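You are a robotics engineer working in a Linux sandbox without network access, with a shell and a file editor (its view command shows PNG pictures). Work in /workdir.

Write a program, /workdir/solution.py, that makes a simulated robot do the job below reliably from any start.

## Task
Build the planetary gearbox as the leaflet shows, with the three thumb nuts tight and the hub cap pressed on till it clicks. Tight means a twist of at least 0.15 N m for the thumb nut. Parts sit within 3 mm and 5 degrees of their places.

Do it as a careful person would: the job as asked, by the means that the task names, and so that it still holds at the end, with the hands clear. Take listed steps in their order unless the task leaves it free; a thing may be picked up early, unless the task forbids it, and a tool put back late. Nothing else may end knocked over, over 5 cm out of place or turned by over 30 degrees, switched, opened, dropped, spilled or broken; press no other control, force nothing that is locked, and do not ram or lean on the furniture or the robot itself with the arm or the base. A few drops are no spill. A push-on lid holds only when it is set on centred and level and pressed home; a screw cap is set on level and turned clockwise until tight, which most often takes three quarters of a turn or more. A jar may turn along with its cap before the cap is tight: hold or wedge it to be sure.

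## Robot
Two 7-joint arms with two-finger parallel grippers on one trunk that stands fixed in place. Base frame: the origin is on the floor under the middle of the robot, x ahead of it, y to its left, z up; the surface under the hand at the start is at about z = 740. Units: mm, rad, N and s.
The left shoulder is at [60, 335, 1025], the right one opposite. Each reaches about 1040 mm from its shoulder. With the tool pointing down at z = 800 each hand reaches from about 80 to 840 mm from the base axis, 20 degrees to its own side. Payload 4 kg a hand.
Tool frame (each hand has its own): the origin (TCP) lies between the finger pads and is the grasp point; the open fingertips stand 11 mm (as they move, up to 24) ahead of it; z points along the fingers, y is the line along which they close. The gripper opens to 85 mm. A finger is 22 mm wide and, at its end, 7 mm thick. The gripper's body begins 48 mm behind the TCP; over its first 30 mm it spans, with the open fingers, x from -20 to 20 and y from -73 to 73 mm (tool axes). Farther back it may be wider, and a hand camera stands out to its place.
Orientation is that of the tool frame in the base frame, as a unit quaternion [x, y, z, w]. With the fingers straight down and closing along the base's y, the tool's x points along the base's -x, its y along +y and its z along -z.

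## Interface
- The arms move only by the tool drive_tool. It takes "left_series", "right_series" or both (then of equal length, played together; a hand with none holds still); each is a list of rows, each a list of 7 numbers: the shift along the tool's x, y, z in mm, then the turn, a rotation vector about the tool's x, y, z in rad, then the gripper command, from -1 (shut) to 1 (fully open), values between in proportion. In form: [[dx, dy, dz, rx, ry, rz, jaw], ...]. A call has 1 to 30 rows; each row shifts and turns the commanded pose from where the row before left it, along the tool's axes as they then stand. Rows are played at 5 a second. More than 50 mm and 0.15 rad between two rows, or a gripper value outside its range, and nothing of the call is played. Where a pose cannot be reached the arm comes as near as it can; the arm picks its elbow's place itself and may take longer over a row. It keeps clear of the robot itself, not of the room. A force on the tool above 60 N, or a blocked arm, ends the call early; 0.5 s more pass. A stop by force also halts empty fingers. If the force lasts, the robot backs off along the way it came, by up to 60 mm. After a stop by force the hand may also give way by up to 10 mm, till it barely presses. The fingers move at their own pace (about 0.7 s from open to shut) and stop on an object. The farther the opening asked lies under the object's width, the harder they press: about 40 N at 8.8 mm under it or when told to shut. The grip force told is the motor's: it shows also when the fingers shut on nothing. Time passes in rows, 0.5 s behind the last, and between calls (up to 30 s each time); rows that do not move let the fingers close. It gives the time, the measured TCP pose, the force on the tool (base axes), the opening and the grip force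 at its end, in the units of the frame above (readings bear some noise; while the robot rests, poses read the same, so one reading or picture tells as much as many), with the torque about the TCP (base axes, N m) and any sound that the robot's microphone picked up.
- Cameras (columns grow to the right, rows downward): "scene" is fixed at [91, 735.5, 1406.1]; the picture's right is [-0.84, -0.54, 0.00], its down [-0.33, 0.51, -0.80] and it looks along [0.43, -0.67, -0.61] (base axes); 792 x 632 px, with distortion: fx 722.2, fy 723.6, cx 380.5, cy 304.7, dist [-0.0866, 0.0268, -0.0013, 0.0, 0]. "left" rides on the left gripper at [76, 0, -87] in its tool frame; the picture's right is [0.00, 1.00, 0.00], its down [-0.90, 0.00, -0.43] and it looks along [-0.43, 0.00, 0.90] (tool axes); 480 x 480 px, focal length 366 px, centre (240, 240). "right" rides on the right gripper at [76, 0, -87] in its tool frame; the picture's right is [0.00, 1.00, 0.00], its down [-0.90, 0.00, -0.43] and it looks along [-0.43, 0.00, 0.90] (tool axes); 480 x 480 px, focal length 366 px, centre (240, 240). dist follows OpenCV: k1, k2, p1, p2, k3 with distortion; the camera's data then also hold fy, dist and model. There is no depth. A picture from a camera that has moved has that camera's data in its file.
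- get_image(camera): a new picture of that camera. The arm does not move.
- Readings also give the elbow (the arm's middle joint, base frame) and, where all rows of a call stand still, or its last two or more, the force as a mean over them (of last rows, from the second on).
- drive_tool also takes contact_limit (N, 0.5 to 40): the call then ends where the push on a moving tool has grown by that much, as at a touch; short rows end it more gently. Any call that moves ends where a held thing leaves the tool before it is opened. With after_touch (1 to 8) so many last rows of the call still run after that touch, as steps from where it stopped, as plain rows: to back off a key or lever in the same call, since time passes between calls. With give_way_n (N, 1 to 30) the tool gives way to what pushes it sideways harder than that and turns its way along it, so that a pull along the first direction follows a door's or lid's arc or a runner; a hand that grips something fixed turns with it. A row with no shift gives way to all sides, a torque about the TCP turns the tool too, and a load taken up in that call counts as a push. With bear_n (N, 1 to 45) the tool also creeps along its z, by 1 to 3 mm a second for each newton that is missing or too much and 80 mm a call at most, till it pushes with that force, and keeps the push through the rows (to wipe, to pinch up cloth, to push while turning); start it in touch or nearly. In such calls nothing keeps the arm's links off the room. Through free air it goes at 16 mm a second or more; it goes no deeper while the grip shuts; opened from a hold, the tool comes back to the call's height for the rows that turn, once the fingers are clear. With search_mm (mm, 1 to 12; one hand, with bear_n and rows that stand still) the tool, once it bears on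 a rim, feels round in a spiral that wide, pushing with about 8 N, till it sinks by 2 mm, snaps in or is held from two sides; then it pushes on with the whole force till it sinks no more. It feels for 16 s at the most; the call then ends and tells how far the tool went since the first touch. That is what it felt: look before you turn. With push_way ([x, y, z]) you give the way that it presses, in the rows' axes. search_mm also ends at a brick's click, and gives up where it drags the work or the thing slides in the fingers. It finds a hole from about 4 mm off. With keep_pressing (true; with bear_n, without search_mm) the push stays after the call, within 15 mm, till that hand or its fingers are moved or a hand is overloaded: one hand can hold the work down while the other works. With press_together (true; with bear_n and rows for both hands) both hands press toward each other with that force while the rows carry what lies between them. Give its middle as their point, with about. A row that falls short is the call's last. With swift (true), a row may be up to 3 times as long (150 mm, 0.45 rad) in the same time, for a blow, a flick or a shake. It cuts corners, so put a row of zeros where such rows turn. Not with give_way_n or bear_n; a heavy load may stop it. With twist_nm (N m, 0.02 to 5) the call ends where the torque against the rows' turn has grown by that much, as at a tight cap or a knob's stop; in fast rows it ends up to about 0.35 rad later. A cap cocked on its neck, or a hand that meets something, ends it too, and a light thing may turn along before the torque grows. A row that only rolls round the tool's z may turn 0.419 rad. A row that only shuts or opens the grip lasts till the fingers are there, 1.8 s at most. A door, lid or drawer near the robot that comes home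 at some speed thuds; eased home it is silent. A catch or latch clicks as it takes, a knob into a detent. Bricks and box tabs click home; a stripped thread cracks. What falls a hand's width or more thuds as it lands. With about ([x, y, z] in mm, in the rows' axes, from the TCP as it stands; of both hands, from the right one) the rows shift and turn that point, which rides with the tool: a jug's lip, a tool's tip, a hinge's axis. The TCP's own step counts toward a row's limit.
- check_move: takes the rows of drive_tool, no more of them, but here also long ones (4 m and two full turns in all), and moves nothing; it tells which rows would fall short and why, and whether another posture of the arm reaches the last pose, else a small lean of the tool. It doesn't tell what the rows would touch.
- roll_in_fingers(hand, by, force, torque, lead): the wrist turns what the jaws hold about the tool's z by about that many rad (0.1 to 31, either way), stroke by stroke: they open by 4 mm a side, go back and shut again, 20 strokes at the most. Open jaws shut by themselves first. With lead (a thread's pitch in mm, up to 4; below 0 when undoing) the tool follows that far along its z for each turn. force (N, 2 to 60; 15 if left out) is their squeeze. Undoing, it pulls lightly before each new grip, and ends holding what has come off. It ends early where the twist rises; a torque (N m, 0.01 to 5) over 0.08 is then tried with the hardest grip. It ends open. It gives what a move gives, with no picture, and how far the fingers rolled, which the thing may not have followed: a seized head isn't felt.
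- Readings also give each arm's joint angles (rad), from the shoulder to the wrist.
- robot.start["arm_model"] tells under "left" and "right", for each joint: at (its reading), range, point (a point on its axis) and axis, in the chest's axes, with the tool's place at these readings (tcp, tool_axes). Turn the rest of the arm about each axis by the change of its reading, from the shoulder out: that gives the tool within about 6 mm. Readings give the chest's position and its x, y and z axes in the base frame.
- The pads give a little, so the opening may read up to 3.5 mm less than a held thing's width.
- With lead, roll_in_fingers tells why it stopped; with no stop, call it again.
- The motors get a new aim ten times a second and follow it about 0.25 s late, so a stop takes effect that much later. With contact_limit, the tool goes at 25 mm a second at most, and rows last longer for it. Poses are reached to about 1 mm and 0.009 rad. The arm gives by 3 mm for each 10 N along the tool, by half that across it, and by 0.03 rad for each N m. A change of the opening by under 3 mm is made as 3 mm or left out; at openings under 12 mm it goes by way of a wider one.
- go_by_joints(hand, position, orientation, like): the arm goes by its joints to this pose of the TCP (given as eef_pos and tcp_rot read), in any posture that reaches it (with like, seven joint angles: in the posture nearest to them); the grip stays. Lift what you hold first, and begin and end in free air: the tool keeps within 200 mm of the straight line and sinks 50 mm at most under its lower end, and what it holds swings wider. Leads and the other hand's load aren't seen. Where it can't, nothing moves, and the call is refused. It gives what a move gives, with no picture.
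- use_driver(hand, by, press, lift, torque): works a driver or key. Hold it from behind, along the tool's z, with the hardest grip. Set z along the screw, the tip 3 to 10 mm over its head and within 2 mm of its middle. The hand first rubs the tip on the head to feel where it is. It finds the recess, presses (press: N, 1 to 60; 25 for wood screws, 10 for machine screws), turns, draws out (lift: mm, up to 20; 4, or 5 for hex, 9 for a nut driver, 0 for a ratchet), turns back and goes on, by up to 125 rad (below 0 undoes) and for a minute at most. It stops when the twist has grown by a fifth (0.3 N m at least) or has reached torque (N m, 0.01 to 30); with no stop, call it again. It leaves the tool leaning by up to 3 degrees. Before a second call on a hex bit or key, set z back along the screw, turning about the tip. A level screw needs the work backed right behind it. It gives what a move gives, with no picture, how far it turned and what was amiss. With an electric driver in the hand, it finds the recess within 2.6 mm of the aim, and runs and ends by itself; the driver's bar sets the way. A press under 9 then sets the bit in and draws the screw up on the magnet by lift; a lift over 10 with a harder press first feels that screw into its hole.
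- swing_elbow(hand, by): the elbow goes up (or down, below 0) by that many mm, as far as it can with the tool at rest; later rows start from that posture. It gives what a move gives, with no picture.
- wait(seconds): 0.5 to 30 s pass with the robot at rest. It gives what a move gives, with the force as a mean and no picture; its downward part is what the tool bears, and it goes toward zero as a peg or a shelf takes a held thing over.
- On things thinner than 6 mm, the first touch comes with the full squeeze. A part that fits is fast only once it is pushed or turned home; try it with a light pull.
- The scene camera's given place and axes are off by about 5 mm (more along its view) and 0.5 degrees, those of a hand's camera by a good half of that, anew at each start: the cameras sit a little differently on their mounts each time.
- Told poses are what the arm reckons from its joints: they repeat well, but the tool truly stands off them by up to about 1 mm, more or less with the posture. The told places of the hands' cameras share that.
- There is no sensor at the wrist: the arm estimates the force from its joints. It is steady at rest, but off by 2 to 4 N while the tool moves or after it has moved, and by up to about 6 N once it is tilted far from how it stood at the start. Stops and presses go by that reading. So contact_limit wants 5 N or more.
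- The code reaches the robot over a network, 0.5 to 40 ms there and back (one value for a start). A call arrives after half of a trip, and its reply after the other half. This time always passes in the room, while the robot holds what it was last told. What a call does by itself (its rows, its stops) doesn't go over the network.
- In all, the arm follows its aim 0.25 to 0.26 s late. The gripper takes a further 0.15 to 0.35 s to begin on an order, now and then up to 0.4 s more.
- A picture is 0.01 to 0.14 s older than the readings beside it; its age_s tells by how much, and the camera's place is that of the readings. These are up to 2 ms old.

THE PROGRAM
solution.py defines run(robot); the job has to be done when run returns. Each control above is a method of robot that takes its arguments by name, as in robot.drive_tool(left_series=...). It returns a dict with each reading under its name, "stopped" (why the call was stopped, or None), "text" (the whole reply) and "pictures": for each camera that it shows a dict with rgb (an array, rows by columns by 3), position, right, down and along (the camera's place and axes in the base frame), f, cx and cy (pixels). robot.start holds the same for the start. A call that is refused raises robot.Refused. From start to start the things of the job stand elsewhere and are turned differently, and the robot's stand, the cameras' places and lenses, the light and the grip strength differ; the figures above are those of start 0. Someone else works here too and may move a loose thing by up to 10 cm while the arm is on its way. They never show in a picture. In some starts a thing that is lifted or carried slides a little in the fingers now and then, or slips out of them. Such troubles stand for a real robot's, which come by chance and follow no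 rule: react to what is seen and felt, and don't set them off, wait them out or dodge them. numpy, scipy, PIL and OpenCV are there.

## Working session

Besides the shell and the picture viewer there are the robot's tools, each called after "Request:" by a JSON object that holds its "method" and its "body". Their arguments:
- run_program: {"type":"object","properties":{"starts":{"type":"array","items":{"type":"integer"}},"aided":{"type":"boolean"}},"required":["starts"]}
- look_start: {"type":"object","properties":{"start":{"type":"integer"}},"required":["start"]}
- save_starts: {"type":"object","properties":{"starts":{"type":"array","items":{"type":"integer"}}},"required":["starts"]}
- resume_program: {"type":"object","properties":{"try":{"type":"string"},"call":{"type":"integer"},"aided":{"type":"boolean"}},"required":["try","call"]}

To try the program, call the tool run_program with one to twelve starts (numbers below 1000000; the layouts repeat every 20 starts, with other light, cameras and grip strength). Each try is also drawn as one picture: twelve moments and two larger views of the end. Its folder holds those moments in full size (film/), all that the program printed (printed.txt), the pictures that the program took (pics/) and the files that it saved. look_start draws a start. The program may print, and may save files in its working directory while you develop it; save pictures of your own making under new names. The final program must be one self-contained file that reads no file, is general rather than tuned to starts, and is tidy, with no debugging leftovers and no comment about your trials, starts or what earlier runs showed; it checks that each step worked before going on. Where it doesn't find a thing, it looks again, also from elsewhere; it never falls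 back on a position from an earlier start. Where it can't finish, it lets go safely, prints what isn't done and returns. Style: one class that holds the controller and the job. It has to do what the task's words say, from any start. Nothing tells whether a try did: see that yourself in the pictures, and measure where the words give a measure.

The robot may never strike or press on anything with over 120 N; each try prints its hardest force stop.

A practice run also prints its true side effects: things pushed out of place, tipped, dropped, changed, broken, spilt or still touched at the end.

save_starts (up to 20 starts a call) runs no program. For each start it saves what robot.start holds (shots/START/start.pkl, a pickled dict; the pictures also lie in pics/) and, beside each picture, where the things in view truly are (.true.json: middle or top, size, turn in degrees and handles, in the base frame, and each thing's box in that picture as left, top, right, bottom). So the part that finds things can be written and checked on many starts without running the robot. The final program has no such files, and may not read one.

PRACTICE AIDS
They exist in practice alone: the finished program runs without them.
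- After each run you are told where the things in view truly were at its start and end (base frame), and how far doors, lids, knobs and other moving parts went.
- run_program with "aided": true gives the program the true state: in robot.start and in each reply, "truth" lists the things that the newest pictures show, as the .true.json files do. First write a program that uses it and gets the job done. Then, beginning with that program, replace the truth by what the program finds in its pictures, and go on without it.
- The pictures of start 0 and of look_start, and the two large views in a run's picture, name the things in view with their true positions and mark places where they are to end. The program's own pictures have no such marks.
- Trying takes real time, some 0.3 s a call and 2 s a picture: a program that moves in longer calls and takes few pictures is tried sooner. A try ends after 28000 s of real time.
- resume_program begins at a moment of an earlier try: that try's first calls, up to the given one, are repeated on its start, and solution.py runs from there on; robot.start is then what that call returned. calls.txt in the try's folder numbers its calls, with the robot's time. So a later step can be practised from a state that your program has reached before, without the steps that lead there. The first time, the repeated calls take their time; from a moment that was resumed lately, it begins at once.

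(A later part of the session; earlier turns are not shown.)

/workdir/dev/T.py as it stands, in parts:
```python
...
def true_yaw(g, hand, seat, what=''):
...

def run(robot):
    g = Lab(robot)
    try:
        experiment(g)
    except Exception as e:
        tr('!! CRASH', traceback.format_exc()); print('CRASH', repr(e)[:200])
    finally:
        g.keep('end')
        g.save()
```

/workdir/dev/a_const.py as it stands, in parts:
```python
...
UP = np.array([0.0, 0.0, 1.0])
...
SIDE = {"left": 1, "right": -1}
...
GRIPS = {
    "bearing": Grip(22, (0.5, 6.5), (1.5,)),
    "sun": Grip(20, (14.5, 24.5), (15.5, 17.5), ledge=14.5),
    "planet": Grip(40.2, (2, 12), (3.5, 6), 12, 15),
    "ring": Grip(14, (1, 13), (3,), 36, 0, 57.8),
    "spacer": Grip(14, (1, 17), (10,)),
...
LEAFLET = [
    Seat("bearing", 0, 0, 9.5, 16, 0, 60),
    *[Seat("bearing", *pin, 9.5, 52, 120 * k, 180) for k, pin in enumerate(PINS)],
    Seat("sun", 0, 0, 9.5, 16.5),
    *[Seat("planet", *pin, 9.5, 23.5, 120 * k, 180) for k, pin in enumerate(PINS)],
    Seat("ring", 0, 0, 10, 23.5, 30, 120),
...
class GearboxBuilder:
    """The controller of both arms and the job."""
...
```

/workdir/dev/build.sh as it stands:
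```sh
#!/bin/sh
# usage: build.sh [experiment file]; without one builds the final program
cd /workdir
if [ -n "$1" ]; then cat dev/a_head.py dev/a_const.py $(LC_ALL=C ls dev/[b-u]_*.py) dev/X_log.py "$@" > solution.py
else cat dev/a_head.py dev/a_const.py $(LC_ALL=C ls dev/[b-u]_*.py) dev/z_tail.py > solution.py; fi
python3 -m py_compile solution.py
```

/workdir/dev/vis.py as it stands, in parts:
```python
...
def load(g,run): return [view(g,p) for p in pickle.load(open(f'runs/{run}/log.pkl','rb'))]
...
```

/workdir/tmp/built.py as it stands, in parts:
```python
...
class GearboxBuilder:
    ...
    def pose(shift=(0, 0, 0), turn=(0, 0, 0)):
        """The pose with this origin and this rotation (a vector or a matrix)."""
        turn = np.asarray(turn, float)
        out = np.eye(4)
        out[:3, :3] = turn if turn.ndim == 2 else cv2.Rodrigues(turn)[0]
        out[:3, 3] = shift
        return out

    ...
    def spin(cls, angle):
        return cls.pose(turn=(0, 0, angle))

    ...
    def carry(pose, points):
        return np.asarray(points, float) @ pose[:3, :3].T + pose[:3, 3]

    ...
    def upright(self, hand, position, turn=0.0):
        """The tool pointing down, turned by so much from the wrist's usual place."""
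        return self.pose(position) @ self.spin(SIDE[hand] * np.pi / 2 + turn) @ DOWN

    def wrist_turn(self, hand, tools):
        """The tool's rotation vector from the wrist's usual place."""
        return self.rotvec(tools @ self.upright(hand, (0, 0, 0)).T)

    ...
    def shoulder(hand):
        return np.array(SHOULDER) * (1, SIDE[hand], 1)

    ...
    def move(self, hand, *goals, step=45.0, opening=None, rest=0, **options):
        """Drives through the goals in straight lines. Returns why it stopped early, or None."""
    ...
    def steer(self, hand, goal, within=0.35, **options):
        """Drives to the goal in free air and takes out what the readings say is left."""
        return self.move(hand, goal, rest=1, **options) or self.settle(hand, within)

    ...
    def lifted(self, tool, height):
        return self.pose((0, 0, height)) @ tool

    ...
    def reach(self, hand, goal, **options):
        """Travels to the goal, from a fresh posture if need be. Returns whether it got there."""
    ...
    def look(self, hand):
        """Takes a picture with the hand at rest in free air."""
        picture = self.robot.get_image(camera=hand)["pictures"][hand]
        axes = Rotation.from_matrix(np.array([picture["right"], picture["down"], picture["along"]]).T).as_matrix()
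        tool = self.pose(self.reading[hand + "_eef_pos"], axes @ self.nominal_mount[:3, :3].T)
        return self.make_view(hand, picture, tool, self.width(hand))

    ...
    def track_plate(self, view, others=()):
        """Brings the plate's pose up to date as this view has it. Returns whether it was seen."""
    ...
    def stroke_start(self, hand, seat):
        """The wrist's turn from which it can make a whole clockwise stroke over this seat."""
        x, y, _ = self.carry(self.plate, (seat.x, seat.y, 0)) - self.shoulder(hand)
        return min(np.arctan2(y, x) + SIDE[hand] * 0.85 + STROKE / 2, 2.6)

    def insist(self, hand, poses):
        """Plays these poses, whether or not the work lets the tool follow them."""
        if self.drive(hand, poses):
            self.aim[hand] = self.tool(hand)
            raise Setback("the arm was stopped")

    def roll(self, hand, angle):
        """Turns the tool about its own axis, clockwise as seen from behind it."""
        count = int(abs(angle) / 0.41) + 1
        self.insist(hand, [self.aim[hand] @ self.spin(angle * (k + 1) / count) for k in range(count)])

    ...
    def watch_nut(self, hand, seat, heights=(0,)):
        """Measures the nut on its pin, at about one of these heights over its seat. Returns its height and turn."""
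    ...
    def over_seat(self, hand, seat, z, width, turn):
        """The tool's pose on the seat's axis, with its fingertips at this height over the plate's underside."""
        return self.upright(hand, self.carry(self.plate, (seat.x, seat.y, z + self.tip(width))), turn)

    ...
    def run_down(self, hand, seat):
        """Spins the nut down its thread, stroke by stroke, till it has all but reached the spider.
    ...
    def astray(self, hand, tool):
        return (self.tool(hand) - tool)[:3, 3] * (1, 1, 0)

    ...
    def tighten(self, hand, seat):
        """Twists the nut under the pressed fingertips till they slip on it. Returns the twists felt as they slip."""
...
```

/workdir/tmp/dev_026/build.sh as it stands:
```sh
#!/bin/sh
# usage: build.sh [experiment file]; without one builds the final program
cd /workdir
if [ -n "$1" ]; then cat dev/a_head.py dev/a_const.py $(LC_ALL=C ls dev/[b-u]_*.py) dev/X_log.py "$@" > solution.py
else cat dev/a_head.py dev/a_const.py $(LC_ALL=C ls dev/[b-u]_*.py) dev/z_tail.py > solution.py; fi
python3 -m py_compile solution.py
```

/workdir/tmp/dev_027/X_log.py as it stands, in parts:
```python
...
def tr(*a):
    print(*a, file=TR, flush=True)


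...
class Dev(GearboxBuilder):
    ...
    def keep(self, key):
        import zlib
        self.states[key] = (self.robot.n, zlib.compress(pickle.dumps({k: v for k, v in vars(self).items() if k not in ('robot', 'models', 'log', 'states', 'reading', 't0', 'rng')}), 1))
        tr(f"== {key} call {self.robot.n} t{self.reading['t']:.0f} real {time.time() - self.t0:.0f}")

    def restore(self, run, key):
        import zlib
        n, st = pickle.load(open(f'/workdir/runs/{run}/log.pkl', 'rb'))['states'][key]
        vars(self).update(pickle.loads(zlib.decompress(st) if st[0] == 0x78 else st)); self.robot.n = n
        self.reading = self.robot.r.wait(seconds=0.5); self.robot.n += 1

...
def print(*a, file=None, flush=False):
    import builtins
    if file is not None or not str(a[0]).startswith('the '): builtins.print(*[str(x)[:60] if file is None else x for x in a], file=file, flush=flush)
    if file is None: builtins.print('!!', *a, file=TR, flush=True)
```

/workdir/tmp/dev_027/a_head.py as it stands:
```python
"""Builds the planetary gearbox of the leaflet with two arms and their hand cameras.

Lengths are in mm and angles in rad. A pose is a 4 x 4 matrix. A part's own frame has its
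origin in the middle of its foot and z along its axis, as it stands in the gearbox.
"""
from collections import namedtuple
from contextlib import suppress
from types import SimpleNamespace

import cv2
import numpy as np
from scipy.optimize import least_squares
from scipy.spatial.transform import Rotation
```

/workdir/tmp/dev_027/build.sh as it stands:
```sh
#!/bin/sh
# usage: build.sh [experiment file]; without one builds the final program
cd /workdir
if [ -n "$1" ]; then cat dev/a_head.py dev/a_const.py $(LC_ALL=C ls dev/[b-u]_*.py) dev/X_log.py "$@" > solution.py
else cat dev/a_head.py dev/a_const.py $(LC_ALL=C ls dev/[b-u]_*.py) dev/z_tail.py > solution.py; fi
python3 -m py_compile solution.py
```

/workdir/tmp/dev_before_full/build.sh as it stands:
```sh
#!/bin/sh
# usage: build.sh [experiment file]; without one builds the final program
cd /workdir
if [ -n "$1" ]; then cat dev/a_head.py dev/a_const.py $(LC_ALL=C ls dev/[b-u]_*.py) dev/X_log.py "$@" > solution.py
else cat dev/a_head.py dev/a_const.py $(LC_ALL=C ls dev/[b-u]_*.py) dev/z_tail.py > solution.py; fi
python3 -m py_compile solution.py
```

```bash
cd /workdir; cat > tmp/t41.py <<'E'
import sys,pickle,numpy as np,glob
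np.set_printoptions(suppress=True,precision=2,linewidth=220)
import re
for run in sorted(glob.glob('runs/02[468]_*')):
    d=pickle.load(open(f'{run}/log.pkl','rb')); calls=d['calls']; T=open(run+'/trace.txt').read()
    S={h:dict(fwd=[],back=[],free=[]) for h in('left','right')}; told=0
    for n,name,kw,o in calls:
        if name!='drive_tool': continue
        h='left' if 'left_series' in kw else 'right'
        rows=np.array(kw[h+'_series']); rz=rows[:,5].sum(); Q=o[h+'_ft_torque'][2]; w=o[h+'_width']; told=max(told,o[h+'_grasp_force'])
        if np.abs(rows[:,:5]).max()<1e-3 and abs(rz)>3:
            S[h]['fwd' if rz>0 else 'back'].append(Q)
    hand=None; slips={'left':[],'right':[]}
    for l in T.split('\n'):
        m=re.match(r'  run_down (\w+)',l)
        if m: hand=m[1]
        m=re.match(r'  tighten \[(.*?)\]',l)
        if m and m[1]: slips[hand]+=[float(x) for x in m[1].split(',')]
    for h in S:
        if slips[h]: print(run[5:],h,'told',told,'fwd %.2f±%.2f back %.2f±%.2f slip %.2f±%.2f n%d  NET %.2f'%(np.mean(S[h]['fwd']),np.std(S[h]['fwd']),np.mean(S[h]['back']),np.std(S[h]['back']),np.mean(slips[h]),np.std(slips[h]),len(slips[h]),np.mean(slips[h])-np.mean(S[h]['fwd'])))
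E
python3 tmp/t41.py
```

```text
024_start0 left told 40.5 fwd 0.03±0.04 back 0.08±0.06 slip 0.33±0.08 n5  NET 0.30
024_start0 right told 40.5 fwd 0.10±0.08 back 0.11±0.06 slip 0.38±0.05 n12  NET 0.28
024_start13 left told 29.8 fwd 0.02±0.04 back -0.00±0.06 slip 0.20±0.10 n6  NET 0.18
024_start13 right told 29.8 fwd 0.08±0.07 back 0.07±0.08 slip 0.36±0.10 n14  NET 0.28
024_start17 right told 38.5 fwd 0.03±0.06 back 0.02±0.09 slip 0.31±0.09 n18  NET 0.28
024_start3 right told 25.7 fwd 0.07±0.07 back 0.05±0.06 slip 0.33±0.08 n14  NET 0.26
024_start8 left told 38.6 fwd 0.08±0.10 back 0.01±0.07 slip 0.33±0.13 n5  NET 0.25
024_start8 right told 38.6 fwd -0.06±0.08 back -0.05±0.06 slip 0.18±0.09 n12  NET 0.25
026_start1 left told 37.9 fwd 0.09±0.08 back 0.04±0.11 slip 0.30±0.11 n17  NET 0.22
026_start17 right told 38.5 fwd 0.04±0.06 back 0.03±0.08 slip 0.35±0.09 n17  NET 0.32
026_start6 right told 23.6 fwd -0.00±0.06 back 0.00±0.06 slip 0.23±0.06 n19  NET 0.23
026_start9 left told 21.5 fwd 0.05±0.06 back 0.08±0.06 slip 0.29±0.10 n6  NET 0.24
026_start9 right told 21.5 fwd -0.02±0.06 back -0.02±0.05 slip 0.23±0.06 n12  NET 0.24
028_start22 right told 40.6 fwd 0.07±0.09 back 0.07±0.08 slip 0.33±0.12 n21  NET 0.26
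028_start24 left told 29.7 fwd -0.07±0.06 back -0.05±0.07 slip 0.23±0.03 n5  NET 0.30
028_start24 right told 29.7 fwd 0.07±0.09 back 0.04±0.10 slip 0.31±0.09 n12  NET 0.24
028_start30 left told 29.5 fwd -0.06±0.06 back -0.07±0.07 slip 0.08±0.08 n27  NET 0.14
028_start36 left told 33.8 fwd 0.18±0.08 back 0.16±0.08 slip 0.43±0.12 n12  NET 0.25
028_start36 right told 33.8 fwd -0.01±0.06 back 0.02±0.09 slip 0.28±0.07 n6  NET 0.29
028_start38 right told 33.6 fwd 0.01±0.05 back -0.01±0.06 slip 0.11±0.06 n76  NET 0.10
028_start39 right told 28.7 fwd -0.02±0.09 back -0.04±0.08 slip 0.22±0.09 n18  NET 0.23
```

```bash
cd /workdir; python3 - <<'E'
s=open('/workdir/dev/T.py').read()
s=s.replace('def run(robot)','''def axial(g, hand, seat, opening=0):
    grip, turn = GRIPS['nut'], g.stroke_start(hand, seat) - 1
    tool = g.over_seat(hand, seat, seat.z + 9, grip.width, turn)
    g.reach(hand, g.lifted(tool, 15), opening=33); g.track_plate(g.look(hand))
    tool = g.over_seat(hand, seat, seat.z + 9, grip.width, turn)
    g.steer(hand, tool); g.move(hand, opening=opening, rest=2)
    z0, f0, out = g.tool(hand)[2, 3], g.reading[hand + '_force'][2], []
    for k in range(14):
        g.insist(hand, [g.lifted(g.aim[hand], -1.5)] * 3)
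        out.append(f"{g.tool(hand)[2, 3] - z0:.1f}:{g.reading[hand + '_force'][2] - f0:.1f}")
        if g.tool(hand)[2, 3] - z0 < -4.5: break
    tr('  AXIAL told', g.reading[hand + '_grasp_force'], ' '.join(out))
    g.move(hand, tool, rest=1); g.move(hand, opening=33, rest=1); g.move(hand, g.lifted(tool, 15))


def side(g, hand, seat, opening, n=8, step=10):
    grip, turn = GRIPS['nut'], g.stroke_start(hand, seat) - 0.5
    g.reach(hand, g.over_seat(hand, seat, seat.z + 20, grip.width, turn), opening=33); g.track_plate(g.look(hand))
    g.steer(hand, g.over_seat(hand, seat, seat.z + grip.levels[0], grip.width, turn), 0.4, step=5)
    idle, Q = [], []
    for _ in range(n):
        g.roll(hand, np.radians(2)); idle.append(g.reading[hand + '_ft_torque'][2])
    g.move(hand, opening=opening, rest=2)
    g.roll(hand, np.radians(30))
    for _ in range(n):
        g.roll(hand, np.radians(step)); Q.append(g.reading[hand + '_ft_torque'][2])
    tr(f'  SIDE told {g.reading[hand + "_grasp_force"]} idle {np.mean(idle):.3f} slip {np.mean(Q):.3f} net {np.mean(Q) - np.mean(idle):.3f}', idle, Q)
    g.move(hand, opening=33, rest=1)


def run(robot)''')
open('/workdir/dev/T.py','w').write(s)
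E
cat > dev/E10.py <<'E'


def experiment(g):
    g.restore('029_start38', 'light2'); g.robot.n = 550
    seat, hand = LEAFLET[13], 'right'
    side(g, hand, seat, 22.5, 12, 5); true_yaw(g, hand, seat, 'light')
    side(g, hand, seat, 0, 12, 5); true_yaw(g, hand, seat, 'hard')
    side(g, hand, seat, 0, 12, 5); true_yaw(g, hand, seat, 'hard')
    axial(g, hand, seat); axial(g, hand, seat)
    for _ in range(2):
        g.reach(hand, g.over_seat(hand, seat, seat.z + 20, 25, g.stroke_start(hand, seat)), opening=33)
        g.tighten(hand, seat); true_yaw(g, hand, seat, 'press')
E
sh dev/build.sh dev/T.py dev/E10.py; python3 -c "import solution"; grep "^== f13" runs/028_start22/trace.txt runs/028_start30/trace.txt
```

```text
runs/028_start22/trace.txt:== f13 call 449 t595 real 485
runs/028_start30/trace.txt:== f13 call 540 t734 real 600
```

Request:
{"method": "resume_program", "body": {"try": "029_start38", "call": 549, "aided": true}}

```text
start 38: the program ran to its end; ended at 907 s after 195 calls; force stops 0; side effects: none; picture: runs/031_start38/film.png
truly, at the start (base frame, mm): gearbox plate middle [532.0, -5.0, 766.0], turned -90.0 degrees; ball bearing middle [355.0, 340.0, 758.0], turned -90.0 degrees; ball bearing middle [355.0, 280.0, 758.0], turned -90.0 degrees; ball bearing middle [355.0, 220.0, 758.0], turned -90.0 degrees; ball bearing middle [355.0, 160.0, 758.0], turned -90.0 degrees; planet gear middle [575.0, 366.0, 756.0], turned -159.0 degrees; gear spacer middle [476.0, 299.0, 758.0], turned 19.0 degrees; planet gear middle [433.0, 239.0, 756.0], turned -35.0 degrees; gear spacer middle [492.0, 216.0, 758.0], turned 16.0 degrees; planet gear middle [465.0, 116.0, 756.0], turned 86.0 degrees; gear spacer middle [306.0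, 163.0, 749.0], turned -46.0 degrees; sun gear middle [381.0, 408.0, 752.0], turned 160.0 degrees; ring gear middle [485.0, -182.0, 756.0], turned 12.0 degrees; spider plate middle [549.0, -357.0, 758.0], turned -70.0 degrees; hand wheel middle [288.0, -446.0, 763.0], turned 55.0 degrees; thumb nut middle [308.0, -242.0, 751.0], turned 138.0 degrees
truly, at the end (base frame, mm): gearbox plate middle [533.0, -6.0, 766.0], turned -94.0 degrees; planet gear middle [568.0, -9.0, 757.0], turned -79.0 degrees; planet gear middle [517.0, 26.0, 757.0], turned -19.0 degrees; planet gear middle [513.0, -36.0, 757.0], turned 40.0 degrees; sun gear middle [532.0, -6.0, 762.0], turned 147.0 degrees; ring gear middle [533.0, -6.0, 757.0], turned -54.0 degrees; spider plate middle [542.0, -7.0, 779.0], turned -94.0 degrees; hand wheel middle [288.0, -446.0, 763.0], turned 55.0 degrees; thumb nut middle [308.0, -242.0, 751.0], turned 138.0 degrees; thumb nut middle [569.0, -9.0, 790.0], turned -79.0 degrees; hub cap middle [400.0, -437.0, 748.0], turned -49.0 degrees; leaflet middle [750.0, -110.0, 873.0], turned -90.0 degrees; parts board middle [459.0, 250.0, 750.0], turned -90.0 degrees; parts board middle [460.0, -280.0, 756.0], turned -90.0 degrees
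```

```bash
cd /workdir; grep -v "^    nut" runs/031_start38/trace.txt | cut -c1-300
```

```text
  SIDE told 18.3 idle 0.012 slip 0.050 net 0.038 [-0.03, 0.03, -0.01, 0.01, 0.01, 0.06, 0.07, 0.02, 0.04, -0.04, 0.0, -0.02] [0.04, 0.1, 0.01, 0.06, 0.02, 0.05, 0.01, 0.1, 0.03, 0.06, 0.03, 0.09]
  TRUE light (28.0, (527.0, -5.0, -93.0))
  SIDE told 32.8 idle -0.046 slip 0.118 net 0.163 [-0.01, -0.06, -0.05, -0.11, -0.13, -0.02, -0.04, 0.01, -0.03, -0.08, 0.0, -0.03] [0.02, 0.13, 0.21, 0.24, 0.1, 0.15, 0.03, 0.06, 0.14, 0.03, 0.09, 0.21]
  TRUE hard (21.0, (527.0, -5.0, -93.0))
  SIDE told 33.2 idle -0.020 slip 0.125 net 0.145 [-0.02, 0.0, -0.04, 0.04, -0.08, 0.0, -0.09, -0.04, 0.05, -0.04, -0.02, 0.0] [0.15, 0.02, 0.16, 0.19, 0.05, 0.17, 0.22, 0.07, 0.07, 0.1, 0.07, 0.23]
  TRUE hard (18.0, (527.0, -5.0, -93.0))
  AXIAL told 33.4 0.0:2.0 0.0:5.1 0.0:6.6 -0.1:9.7 -0.1:11.2 -0.2:14.1 -0.8:14.6 -2.7:14.9 -4.0:15.1 -5.8:15.8
  plate v7 [ 2.52 -0.91 -0.06] [-0.   -0.03 -0.29] True
  AXIAL told 32.9 -0.1:3.3 -0.1:4.7 -0.1:7.7 -0.1:9.4 -0.1:12.5 -0.2:13.9 -0.4:15.2 -2.9:16.2 -4.3:16.6 -5.3:16.2
  plate v8 [ 2.16 -0.16 -0.01] [-0.01 -0.03 -0.36] True
  pressed [-6.4, -3.8, 45.4] Q 0.01 [-0.88  0.48 -0.75] [ -5.41  -3.48 -31.85]
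  tighten [0.12, 0.09, 0.18] Q after -0.08
  TRUE press (15.0, (532.0, -6.0, -94.0))
  pressed [-6.5, -4.6, 44.8] Q 0.05 [-0.83  0.19 -0.84] [ -5.44  -3.49 -32.01]
  tighten [0.17, 0.14, 0.13] Q after -0.06
  TRUE press (15.0, (533.0, -6.0, -94.0))
== end call 744 t907 real 219
```

```bash
cd /workdir; sed -n 290,338p runs/028_start30/trace.txt | cut -c1-170; python3 - <<'E'
import pickle,numpy as np
d=pickle.load(open('/workdir/runs/028_start30/log.pkl','rb'))
for n,name,kw,o in d['calls']:
    if 1074<=n<=1086 and name=='drive_tool': print(n,np.array(kw['left_series']).sum(0).round(2)[:6],o['left_eef_pos'],o['left_force'],o['left_joint angles'],(o['stopped'] or '')[:60])
print([o['text'] for n,name,kw,o in d['calls'] if n==1085][0][:600])
E
```

```text
  run_down left idle -0.09 n 10 plate moved [ 0.31 -0.55] -0.0
    nut v269 z 42.90 yaw 29.4 Q -0.06 F [-2.3, 1.0, -0.2] off [-0.31 -0.82]
  pressed [-5.1, 1.8, 44.1] Q -0.18 [-0.44  0.28  0.19] [ -6.28   3.48 -35.78]
    nut v270 z 42.86 yaw 12.7 Q -0.05 F [-5.2, 1.4, 42.9] off [-0.09 -0.01]
    nut v271 z 42.86 yaw 28.2 Q -0.05 F [-6.0, 1.6, 43.8] off [-0.3  -0.25]
    nut v272 z 42.84 yaw 14.3 Q 0.03 F [-5.2, 2.2, 41.2] off [-0.49 -0.23]
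    nut v273 z 42.82 yaw 4.9 Q 0.1 F [-4.5, 1.5, 40.5] off [-0.82 -1.24]
    nut v274 z 42.83 yaw 3.4 Q -0.06 F [-7.4, -0.4, 40.8] off [-1.58 -3.57]
    nut v275 z 42.80 yaw 0.7 Q 0.19 F [-8.7, -4.1, 41.3] off [-2.61 -5.5 ]
  tighten [-0.06, 0.19] Q after 0.02
    nut v276 z 42.86 yaw 1.6 Q 0.02 F [-0.8, 1.1, 0.3] off [0.16 0.4 ]
  pressed [-5.0, 3.9, 42.5] Q -0.01 [-0.57  0.61 -0.01] [ -6.32   3.5  -36.01]
    nut v277 z 42.85 yaw 1.5 Q 0.15 F [-4.1, 1.4, 42.3] off [-0.03 -1.71]
    nut v278 z 42.84 yaw 2.8 Q -0.05 F [-1.7, -3.3, 40.0] off [-0.5  -3.81]
    #1085 t1502 drive_tool {} pos[666.7  -6.6 821.7] F[-3.6  1.9  2.6] w0.0 stop=stopped in row 3 (left hand): the arm was blocked; the commanded pose is now the measured
!! the arm was stopped
  review v279 SEATED [ 0.33 -0.29  0.6 ] tilt 0.7 s0.70 [29, 15, 13, 16]
== f15 call 1089 t1505 real 1465
    nut v280 z 42.89 yaw 1.2 Q -0.08 F [-1.6, 2.5, 0.7] off [0.29 0.84]
  run_down left idle -0.08 n 1 plate moved [-0.03 -0.35] -0.1
    nut v281 z 42.77 yaw 2.0 Q -0.08 F [-1.6, 2.5, 0.7] off [0.25 0.42]
  pressed [-5.1, 4.6, 43.4] Q 0.04 [-0.05  0.5   0.07] [ -6.31   3.49 -35.93]
    nut v282 z 42.83 yaw 0.0 Q -0.06 F [-3.2, 0.7, 41.7] off [ 0.44 -1.55]
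    nut v283 z 42.83 yaw 1.7 Q 0.03 F [-1.7, -1.6, 41.2] off [ 0.21 -3.67]
    nut v284 z 42.81 yaw 0.0 Q 0.12 F [-1.1, -6.7, 39.9] off [-0.84 -5.58]
  tighten [-0.06, 0.03, 0.12] Q after -0.13
    nut v285 z 42.81 yaw 28.5 Q -0.13 F [-0.9, -0.4, -0.6] off [0.49 1.1 ]
  pressed [-5.0, 4.5, 42.9] Q 0.04 [-0.34  0.29  0.28] [ -6.27   3.47 -35.72]
    nut v286 z 42.86 yaw 0.2 Q 0.18 F [-4.9, 2.5, 42.6] off [-0.09 -2.3 ]
    nut v287 z 42.87 yaw 0.2 Q 0.07 F [-2.4, -2.0, 41.7] off [-0.3  -4.53]
    #1126 t1539 drive_tool {} pos[667.1  -7.2 821.5] F[-2.8  4.4  2.8] w0.0 stop=stopped in row 3 (left hand): the arm was blocked; the commanded pose is now the measured
!! the arm was stopped
  review v288 SEATED [ 0.4  -0.08  1.23] tilt 0.5 s0.71 [30, 15, 13, 16]
== f15 call 1129 t1541 real 1513
    nut v289 z 42.88 yaw 0.6 Q -0.07 F [-2.2, 1.1, -0.4] off [ 0.11 -0.18]
  run_down left idle -0.07 n 1 plate moved [-0.06 -0.2 ] -0.0
    nut v290 z 42.79 yaw 1.2 Q -0.07 F [-2.2, 1.1, -0.4] off [ 0.12 -0.19]
  pressed [-7.3, 4.2, 44.5] Q -0.21 [-0.8   0.59  0.03] [ -6.31   3.49 -35.97]
    nut v291 z 42.87 yaw 0.4 Q 0.01 F [-6.5, 4.0, 44.1] off [-0.7 -1.6]
    nut v292 z 42.86 yaw 0.3 Q -0.03 F [-4.1, 0.2, 39.4] off [-0.96 -3.98]
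    nut v293 z 42.79 yaw 0.4 Q 0.12 F [-3.4, -4.0, 39.5] off [-1.84 -5.67]
  tighten [0.01, -0.03, 0.12] Q after -0.03
    nut v294 z 42.79 yaw 29.0 Q -0.03 F [-1.2, 0.5, 0.3] off [-0.39  0.39]
  pressed [-5.8, 3.5, 44.5] Q 0.0 [-0.33  0.06 -0.02] [ -6.11   3.38 -34.78]
    nut v295 z 42.85 yaw 30.0 Q 0.1 F [-3.6, 1.4, 41.5] off [-0.05 -2.  ]
    nut v296 z 42.88 yaw 0.1 Q 0.05 F [-4.4, 0.0, 41.3] off [-0.38 -4.34]
    #1170 t1580 drive_tool {} pos[667.3  -6.5 821.7] F[-4.9  2.9  2.7] w0.0 stop=stopped in row 3 (left hand): the arm was blocked; the commanded pose is now the measured
!! the arm was stopped
  review v297 SEATED [-0.03  0.15 -0.12] tilt 0.9 s0.72 [30, 15, 13, 16]
1074 [0. 0. 4. 0. 0. 0.] [667.6, -1.3, 822.9] [-2.3, 1.9, -0.4] [0.686, 1.192, 0.726, 0.653, -0.672, 1.44, -0.873] 
1075 [-0.67 -1.36  8.    0.    0.    0.  ] [667.5, -0.8, 821.4] [-1.1, 2.1, 6.6] [0.689, 1.189, 0.724, 0.67, -0.672, 1.424, -0.866] 
1076 [-0.67 -1.36  8.    0.    0.    0.  ] [667.4, -0.8, 821.4] [-2.1, 2.9, 16.0] [0.693, 1.182, 0.723, 0.684, -0.672, 1.41, -0.862] 
1077 [-0.67 -1.36  8.    0.    0.    0.  ] [667.3, -0.7, 821.4] [-2.9, 3.9, 25.5] [0.696, 1.178, 0.721, 0.696, -0.672, 1.4, -0.857] 
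1078 [-0.67 -1.36  8.    0.    0.    0.  ] [667.3, -0.7, 821.3] [-5.5, 4.7, 35.3] [0.696, 1.175, 0.717, 0.705, -0.672, 1.393, -0.855] 
1079 [-0.45 -0.91  5.34  0.    0.    0.  ] [667.2, -0.7, 821.3] [-5.6, 4.9, 41.5] [0.698, 1.171, 0.717, 0.717, -0.672, 1.382, -0.852] 
1080 [-0.06 -0.11  0.67  0.    0.    0.  ] [667.2, -0.7, 821.3] [-5.0, 3.9, 42.5] [0.7, 1.169, 0.717, 0.723, -0.672, 1.377, -0.848] 
1081 [0.   0.   0.   0.   0.   0.26] [667.7, -3.1, 821.2] [-4.1, 1.4, 42.3] [0.689, 1.164, 0.67, 0.712, -0.628, 1.37, -0.609] 
1083 [ 0.17 -0.57  0.1   0.    0.    0.26] [667.4, -5.4, 821.2] [-1.7, -3.3, 40.0] [0.684, 1.157, 0.646, 0.721, -0.616, 1.356, -0.349] 
1085 [ 0.31 -2.88  0.    0.    0.    0.26] [666.7, -6.6, 821.7] [-3.6, 1.9, 2.6] [0.674, 1.145, 0.59, 0.73, -0.564, 1.339, -0.101] stopped in row 3 (left hand): the arm was blocked; the comma
1086 [  0.39   0.3  -11.95   0.     0.     0.  ] [666.9, -7.4, 832.8] [-1.3, 0.7, -1.0] [0.674, 1.133, 0.59, 0.717, -0.557, 1.358, -0.106] 
t: 1501.8
left_eef_pos: [666.7, -6.6, 821.7]
left_tcp_rot: [0.996, -0.09, 0.015, 0.014]
left_force: [-3.6, 1.9, 2.6]
left_ft_torque: [-0.16, -0.18, -0.09]
left_width: 0.0
left_grasp_force: 22.3
left_joint angles: [0.674, 1.145, 0.59, 0.73, -0.564, 1.339, -0.101]
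left_elbow: [364.2, 95.0, 1196.0]
right_eef_pos: [402.1, -389.4, 1000.4]
right_tcp_rot: [0.707, 0.708, -0.002, 0.002]
right_force: [-0.7, 1.3, 0.8]
right_ft_torque: [-0.26, -0.17, -0.15]
right_width: 85.2
right_grasp_force: 0.0
right_joint angles: [-0.14, 0.145, 0.038, 1.857, -0.002, 1.138, 1.751]
right_elbow: [120.0, -344.0, 1441.2]
l
```

```bash
cd /workdir
python3 - <<'E'
s=open('/workdir/dev/T.py').read()
s=s.replace('def run(robot)','''def press(g, hand, seat, roll=0.0, level=0.0, steps=4, step=15, opening=0, lean=(0, 0), force=45, hold=1.2, stop=4.5):
    turn = g.stroke_start(hand, seat) + roll
    g.reach(hand, g.over_seat(hand, seat, seat.z + 24, 0, turn), opening=opening); g.track_plate(g.look(hand))
    tool = g.over_seat(hand, seat, seat.z + 14.1, 0, turn)
    tip = g.carry(tool, (0, 0, 24.2))
    tool = g.pose(tip, np.radians([*lean, 0])) @ g.pose(-tip) @ tool
    g.steer(hand, g.lifted(tool, 2))
    inward = (g.shoulder(hand) - tool[:3, 3]) * (1, 1, 0); inward /= np.linalg.norm(inward)
    out = []
    def bear(angle):
        here = g.tool(hand); astray = g.astray(hand, tool)
        room = 34 - np.linalg.norm((here - g.aim[hand])[:3, 3])
        depth = min((0.2 if angle else 0.55) * (force - g.reading[hand + '_force'][2]), 8, room)
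        shift = depth * (0.19 * inward - UP) - astray * max(1 - hold / (np.linalg.norm(astray) + 1e-9), 0)
        tilt = level * np.cross(here[:3, 2], tool[:3, 2]) * (g.reading[hand + '_force'][2] > 10)
        p = g.aim[hand][:3, 3]
        g.insist(hand, [g.pose(p + shift * s, tilt * s) @ g.pose(-p) @ g.aim[hand] @ g.spin(angle * s) for s in (0.5, 1, 1)])
        here = g.tool(hand)
        if angle or depth < 1.5: out.append(f"[l{np.degrees(-here[:2, 2]).round(1)} a{g.astray(hand, tool)[:2].round(1)} F{np.round(g.reading[hand + '_force'])} Q{g.reading[hand + '_ft_torque'][2]}]")
        return depth
    try:
        for _ in range(9):
            if bear(0) < 1.5: break
        for _ in range(steps):
            bear(np.radians(step))
            if np.linalg.norm(g.astray(hand, tool)) > stop: break
    except Setback as e: out.append(str(e))
    free = g.upright(hand, tool[:3, 3] + 8 * UP, g.wrist_turn(hand, g.aim[hand])[2]); g.move(hand, free, step=9, rest=1)
    tr('    ', ' '.join(out))


def reseat(g, hand, seat):
    for roll in (-1.2, -2.0):
        press(g, hand, seat, roll, 0.6, 4, -15)
    side(g, hand, seat, 22.5, 3, 45)


def run(robot)''')
open('/workdir/dev/T.py','w').write(s)
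E
cat > dev/E10.py <<'E'


def experiment(g):
    g.restore('028_start30', 'f13'); g.robot.n = 541
    seat, hand = LEAFLET[13], 'left'
    g.run_down(hand, seat)
    side(g, hand, seat, 22.5, 4, 35); side(g, hand, seat, 22.5, 2, 25); true_yaw(g, hand, seat, 'light'); g.keep('light')
    for z in (5.5, 20):
        t = g.stroke_start(hand, seat)
        g.reach(hand, g.over_seat(hand, seat, seat.z + z, 25, t), opening=33); out = []
        for k in range(14):
            out.append(np.degrees(GearboxBuilder.watch_nut(g, hand, seat)[1]) % 30); g.roll(hand, np.radians(5))
        tr('  yaws', z, np.round(out, 1))
    side(g, hand, seat, 0, 6, 5); true_yaw(g, hand, seat, 'hard')
    axial(g, hand, seat)
    for kw in (dict(), dict(level=.6), dict(level=.6, roll=-1.57), dict(roll=-1.57), dict(level=.6, steps=10, hold=0.5, stop=6)):
        press(g, hand, seat, **kw); true_yaw(g, hand, seat, kw)
        reseat(g, hand, seat); true_yaw(g, hand, seat, 'reseated')
E
sh dev/build.sh dev/T.py dev/E10.py; python3 -c "import solution"
```

```text
(no output)
```

Request:
{"method": "resume_program", "body": {"try": "028_start30", "call": 540, "aided": true}}

```text
start 30: the program ran to its end; ended at 1343 s after 535 calls; force stops 0; side effects: none; picture: runs/032_start30/film.png
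truly, at the start (base frame, mm): gearbox plate middle [644.0, 25.0, 766.0], turned -19.0 degrees; ball bearing middle [455.0, 390.0, 758.0], turned -90.0 degrees; ball bearing middle [455.0, 330.0, 758.0], turned -90.0 degrees; ball bearing middle [455.0, 270.0, 758.0], turned -90.0 degrees; ball bearing middle [455.0, 210.0, 758.0], turned -90.0 degrees; planet gear middle [655.0, 315.0, 756.0], turned -119.0 degrees; gear spacer middle [635.0, 384.0, 758.0], turned -20.0 degrees; planet gear middle [525.0, 300.0, 756.0], turned -79.0 degrees; gear spacer middle [663.0, 167.0, 758.0], turned -52.0 degrees; planet gear middle [528.0, 202.0, 756.0], turned -56.0 degrees; gear spacer middle [584.0, 262.0, 758.0], turned 12.0 degrees; sun gear middle [677.0, 377.0, 761.0], turned 92.0 degrees; ring gear middle [560.0, -175.0, 756.0], turned -86.0 degrees; spider plate middle [648.0, -307.0, 758.0], turned -70.0 degrees; hand wheel middle [436.0, -357.0, 772.0], turned 104.0 degrees; thumb nut middle [405.0, -187.0, 749.0], turned -157.0 degrees
truly, at the end (base frame, mm): gearbox plate middle [645.0, 29.0, 766.0], turned -21.0 degrees; planet gear middle [610.0, 23.0, 757.0], turned 172.0 degrees; gear spacer middle [610.0, 23.0, 766.0], turned -101.0 degrees; planet gear middle [668.0, 0.0, 757.0], turned -35.0 degrees; planet gear middle [658.0, 62.0, 757.0], turned -66.0 degrees; gear spacer middle [658.0, 62.0, 766.0], turned -8.0 degrees; sun gear middle [645.0, 28.0, 762.0], turned 38.0 degrees; ring gear middle [646.0, 29.0, 757.0], turned -2.0 degrees; spider plate middle [648.0, 37.0, 779.0], turned -21.0 degrees; hand wheel middle [436.0, -356.0, 772.0], turned 104.0 degrees; thumb nut middle [658.0, 62.0, 790.0], turned 31.0 degrees; thumb nut middle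 [511.0, 49.0, 747.0], turned -7.0 degrees; thumb nut middle [443.0, -239.0, 756.0], turned -58.0 degrees; hub cap middle [399.0, -277.0, 748.0], turned 159.0 degrees; leaflet middle [893.0, 76.0, 873.0], turned -99.0 degrees; parts board middle [559.0, 300.0, 750.0], turned -90.0 degrees
```

```bash
cd /workdir; grep -v "^    nut\|^  plate" runs/032_start30/trace.txt | sed 's/  */ /g' | cut -c1-420
```

```text
 run_down left idle -0.04 n 10 plate moved [-0.19 1.13] 0.0
 SIDE told 15.8 idle -0.128 slip 0.045 net 0.172 [-0.15, -0.1, -0.12, -0.14] [-0.02, 0.01, 0.07, 0.12]
 SIDE told 15.6 idle -0.045 slip -0.025 net 0.020 [-0.06, -0.03] [-0.04, -0.01]
[{'name': 'thumb nut', 'centre': [655.0, 60.0, 790.0], 'size': [25.0, 25.0, 14.0], 'yaw': 34.0, 'tilt': 0, 'foot_top_z': [783.0, 797.0]}] [{'name': 'gearbox plate', 'centre': [643.0, 26.0, 766.0], 'size': [156.0, 156.0, 52.0], 'yaw': -19.0, 'tilt': 0, 'foot_top_z': [740.0, 792.0]}]
 TRUE light (53.0, (643.0, 26.0, -19.0))
== light call 632 t881 real 192
 yaws 5.5 [7.3 7.2 8.9 8.3 7.7 8. 8.2 7.8 8.2 7.5 8.8 7.8 8.4 8.5]
 yaws 20 [7.8 7.9 7.8 7.9 7.9 8. 8.2 8.2 7.5 6.9 7.4 7.5 7.5 7.6]
 SIDE told 28.8 idle -0.095 slip 0.103 net 0.198 [-0.2, -0.07, -0.07, -0.07, -0.07, -0.09] [0.18, 0.03, 0.09, 0.07, -0.02, 0.27]
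 TRUE hard (43.0, (643.0, 26.0, -19.0))
 AXIAL told 29.4 0.0:2.0 0.0:4.7 0.0:6.2 0.0:8.9 0.0:10.4 0.0:13.1 0.0:14.5 -0.3:16.7 -1.4:16.5 -2.6:16.7 -3.6:17.6 -4.6:17.7
 [l[-1.2 0.8] a[-0.9 0.2] F[-9. 4. 43.] Q-0.18] [l[-1. 1.] a[-0.1 -1.9] F[-7. 1. 44.] Q0.12] [l[-0.9 1.1] a[ 0. -3.9] F[-4. -1. 40.] Q0.19] [l[-1.3 1.3] a[-0.6 -5.8] F[-3. -5. 39.] Q0.21]
 TRUE {} (43.0, (643.0, 28.0, -19.0))
 [l[-0.3 0.3] a[-0.2 -0.3] F[-5. 5. 42.] Q-0.06] [l[-0.3 0. ] a[1. 1.] F[-3. 6. 40.] Q-0.24] [l[-0.3 -0.2] a[1.4 2.1] F[-2. 5. 41.] Q-0.41] [l[-0. -0.] a[1. 2.6] F[-4. 8. 43.] Q-0.18] [l[ 0.1 -0.2] a[0.4 2.5] F[-4. 9. 43.] Q-0.04]
 [l[-0.3 0.1] a[-0.6 -0.5] F[-7. 4. 40.] Q-0.06] [l[-0.3 0. ] a[-0.4 -0.6] F[-7. 3. 42.] Q-0.03] [l[-0.2 0.2] a[-0.3 -0.4] F[-6. 3. 40.] Q0.0] [l[0.1 0.1] a[ 0. -0.4] F[-7. 3. 41.] Q-0.13] [l[-0. -0.1] a[ 0.1 -0.4] F[-6. 3. 40.] Q-0.12]
 SIDE told 15.6 idle -0.153 slip -0.017 net 0.137 [-0.11, -0.21, -0.14] [-0.15, -0.05, 0.15]
 TRUE reseated (52.0, (644.0, 28.0, -19.0))
 [l[-0.1 0.1] a[-0.6 0.3] F[-8. 5. 45.] Q0.01] [l[-0.3 0.2] a[-0.5 -0.3] F[-10. 3. 45.] Q0.29] [l[-0.2 0.2] a[ 0.4 -1.7] F[-8. 2. 42.] Q0.17] [l[-0.2 0.2] a[ 0.8 -3. ] F[-6. 0. 40.] Q0.0] [l[-0.1 0.4] a[ 0. -3.9] F[-4. -3. 39.] Q0.13]
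 TRUE {'level': 0.6} (42.0, (644.0, 28.0, -19.0))
 [l[-0.2 0.3] a[0.3 0.3] F[-8. 6. 43.] Q-0.17] [l[-0.2 -0.1] a[0.4 0.4] F[-4. 6. 43.] Q-0.34] [l[-0. -0.1] a[0.4 0.6] F[-7. 4. 44.] Q-0.17] [l[-0.1 0.2] a[0.2 0.7] F[-6. 4. 44.] Q-0.28] [l[-0. -0.] a[0.1 0.7] F[-6. 5. 44.] Q-0.1]
 [l[-0.3 0.1] a[-0.4 -0.5] F[-7. 7. 42.] Q-0.1] [l[-0.5 0.1] a[-0.2 -0.6] F[-4. 4. 40.] Q-0.16] [l[-0. 0.3] a[ 0.1 -0.7] F[-6. 4. 42.] Q-0.08] [l[-0. -0.1] a[ 0.3 -0.9] F[-6. 3. 41.] Q-0.13] [l[-0. 0.] a[ 0.6 -0.8] F[-8. 4. 42.] Q-0.1]
 SIDE told 15.5 idle -0.063 slip -0.047 net 0.017 [-0.11, 0.01, -0.09] [-0.04, -0.05, -0.05]
 TRUE reseated (55.0, (644.0, 28.0, -20.0))
 [l[-0.4 0. ] a[0.2 0. ] F[-6. 4. 42.] Q-0.05] [l[0.1 0.1] a[-0. -0.2] F[-6. 2. 42.] Q0.12] [l[-0.1 0.1] a[-0. -0.7] F[-7. 2. 42.] Q0.16] [l[-0.1 0.1] a[-0. -1.3] F[-6. 1. 42.] Q0.16] [l[-0.1 0.2] a[-0.3 -1.6] F[-6. 1. 42.] Q0.12]
 TRUE {'level': 0.6, 'roll': -1.57} (43.0, (644.0, 28.0, -20.0))
 [l[-0.2 0.3] a[0.2 0.2] F[-6. 4. 43.] Q-0.14] [l[-0.2 0.1] a[1.5 1.3] F[-4. 5. 41.] Q-0.25] [l[-0.2 -0.1] a[1.4 1.7] F[-2. 4. 40.] Q-0.37] [l[ 0. -0.1] a[1. 2.] F[-5. 6. 40.] Q-0.24] [l[-0.2 -0.1] a[0.5 2.4] F[-4. 7. 41.] Q-0.04]
 [l[-0.2 -0. ] a[-0.1 0.1] F[-9. 3. 44.] Q-0.13] [l[-0.1 0.1] a[ 0. -0.] F[-9. 4. 43.] Q-0.26] [l[ 0.1 -0.2] a[ 0.1 -0.1] F[-9. 5. 43.] Q-0.05] [l[-0.1 0.1] a[ 0.2 -0. ] F[-10. 5. 42.] Q0.01] [l[-0.1 0. ] a[ 0.3 -0. ] F[-9. 4. 43.] Q-0.03]
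 SIDE told 16.0 idle -0.077 slip -0.060 net 0.017 [-0.11, -0.05, -0.07] [-0.14, 0.04, -0.08]
 TRUE reseated (52.0, (644.0, 28.0, -20.0))
 [l[-1.2 0.2] a[-0.3 0.6] F[-8. 4. 44.] Q-0.08] [l[-1.3 0.6] a[-1. -1.] F[-9. 3. 44.] Q0.02] [l[-1.1 0.5] a[-2. -2.7] F[-8. 1. 43.] Q0.1] [l[-1.3 0.7] a[-3.3 -3.2] F[-12. -2. 43.] Q0.22]
 TRUE {'roll': -1.57} (49.0, (644.0, 28.0, -20.0))
 [l[-0.6 0. ] a[-0.6 0.1] F[-6. 4. 42.] Q0.01] [l[-0.1 -0.1] a[0. 0.2] F[-6. 4. 42.] Q-0.28] [l[-0. 0.5] a[0.1 0.2] F[-7. 3. 43.] Q-0.15] [l[ 0. -0.1] a[0.1 0. ] F[-5. 2. 41.] Q-0.17] [l[-0.2 0.3] a[0.1 0.1] F[-6. 3. 43.] Q-0.03]
 [l[-0.2 0.1] a[-0.6 0. ] F[-7. 4. 42.] Q-0.01] [l[-0.1 0.2] a[-0.4 -0.1] F[-8. 3. 41.] Q-0.28] [l[-0. 0.3] a[-0.2 -0.1] F[-6. 4. 41.] Q-0.03] [l[-0.1 0.1] a[-0. -0.1] F[-7. 3. 41.] Q-0.12] [l[ 0.1 -0. ] a[ 0.2 -0.2] F[-6. 4. 41.] Q-0.16]
 SIDE told 16.2 idle -0.093 slip -0.063 net 0.030 [-0.07, -0.03, -0.18] [-0.1, -0.03, -0.06]
 TRUE reseated (55.0, (645.0, 28.0, -21.0))
 [l[-0.1 0.1] a[-0.5 0.7] F[-10. 8. 44.] Q-0.13] [l[-0.2 0.1] a[ 0.7 -0.4] F[-12. 6. 44.] Q0.03] [l[-0.1 0.3] a[ 1.3 -1.5] F[-11. 4. 44.] Q0.1] [l[-0.3 0.5] a[ 1.2 -3.6] F[-6. -0. 41.] Q0.06] [l[-0.3 0.4] a[ 0.5 -5.5] F[-2. -5. 38.] Q0.14] [l[-0.2 0.8] a[-1. -6.5] F[ -1. -11. 37.] Q0.03]
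 TRUE {'level': 0.6, 'steps': 10, 'hold': 0.5, 'stop': 6} (43.0, (645.0, 28.0, -21.0))
 [l[-0.2 0.2] a[0.7 0.1] F[-7. 5. 41.] Q-0.14] [l[-0.2 0.1] a[1.4 0.9] F[-7. 4. 42.] Q-0.33] [l[-0.2 -0.2] a[1.4 1.7] F[-5. 5. 42.] Q-0.1] [l[-0. 0.1] a[1. 2.1] F[-5. 8. 41.] Q-0.14] [l[ 0.2 -0.2] a[0.9 2.1] F[-6. 7. 41.] Q-0.21]
 [l[-0.3 0. ] a[ 0.5 -0.4] F[-6. 5. 43.] Q-0.11] [l[-0.1 0.2] a[ 0.7 -0.3] F[-6. 4. 42.] Q-0.15] [l[-0.1 0. ] a[ 0.9 -0.2] F[-7. 5. 40.] Q-0.1] [l[ 0.1 -0.1] a[ 1.1 -0. ] F[-8. 2. 41.] Q-0.08] [l[-0.2 0. ] a[1.1 0.5] F[-6. 4. 40.] Q0.02]
 SIDE told 16.7 idle -0.090 slip -0.043 net 0.047 [-0.04, -0.04, -0.19] [-0.17, -0.02, 0.06]
 TRUE reseated (52.0, (645.0, 29.0, -21.0))
== end call 1075 t1343 real 804
```

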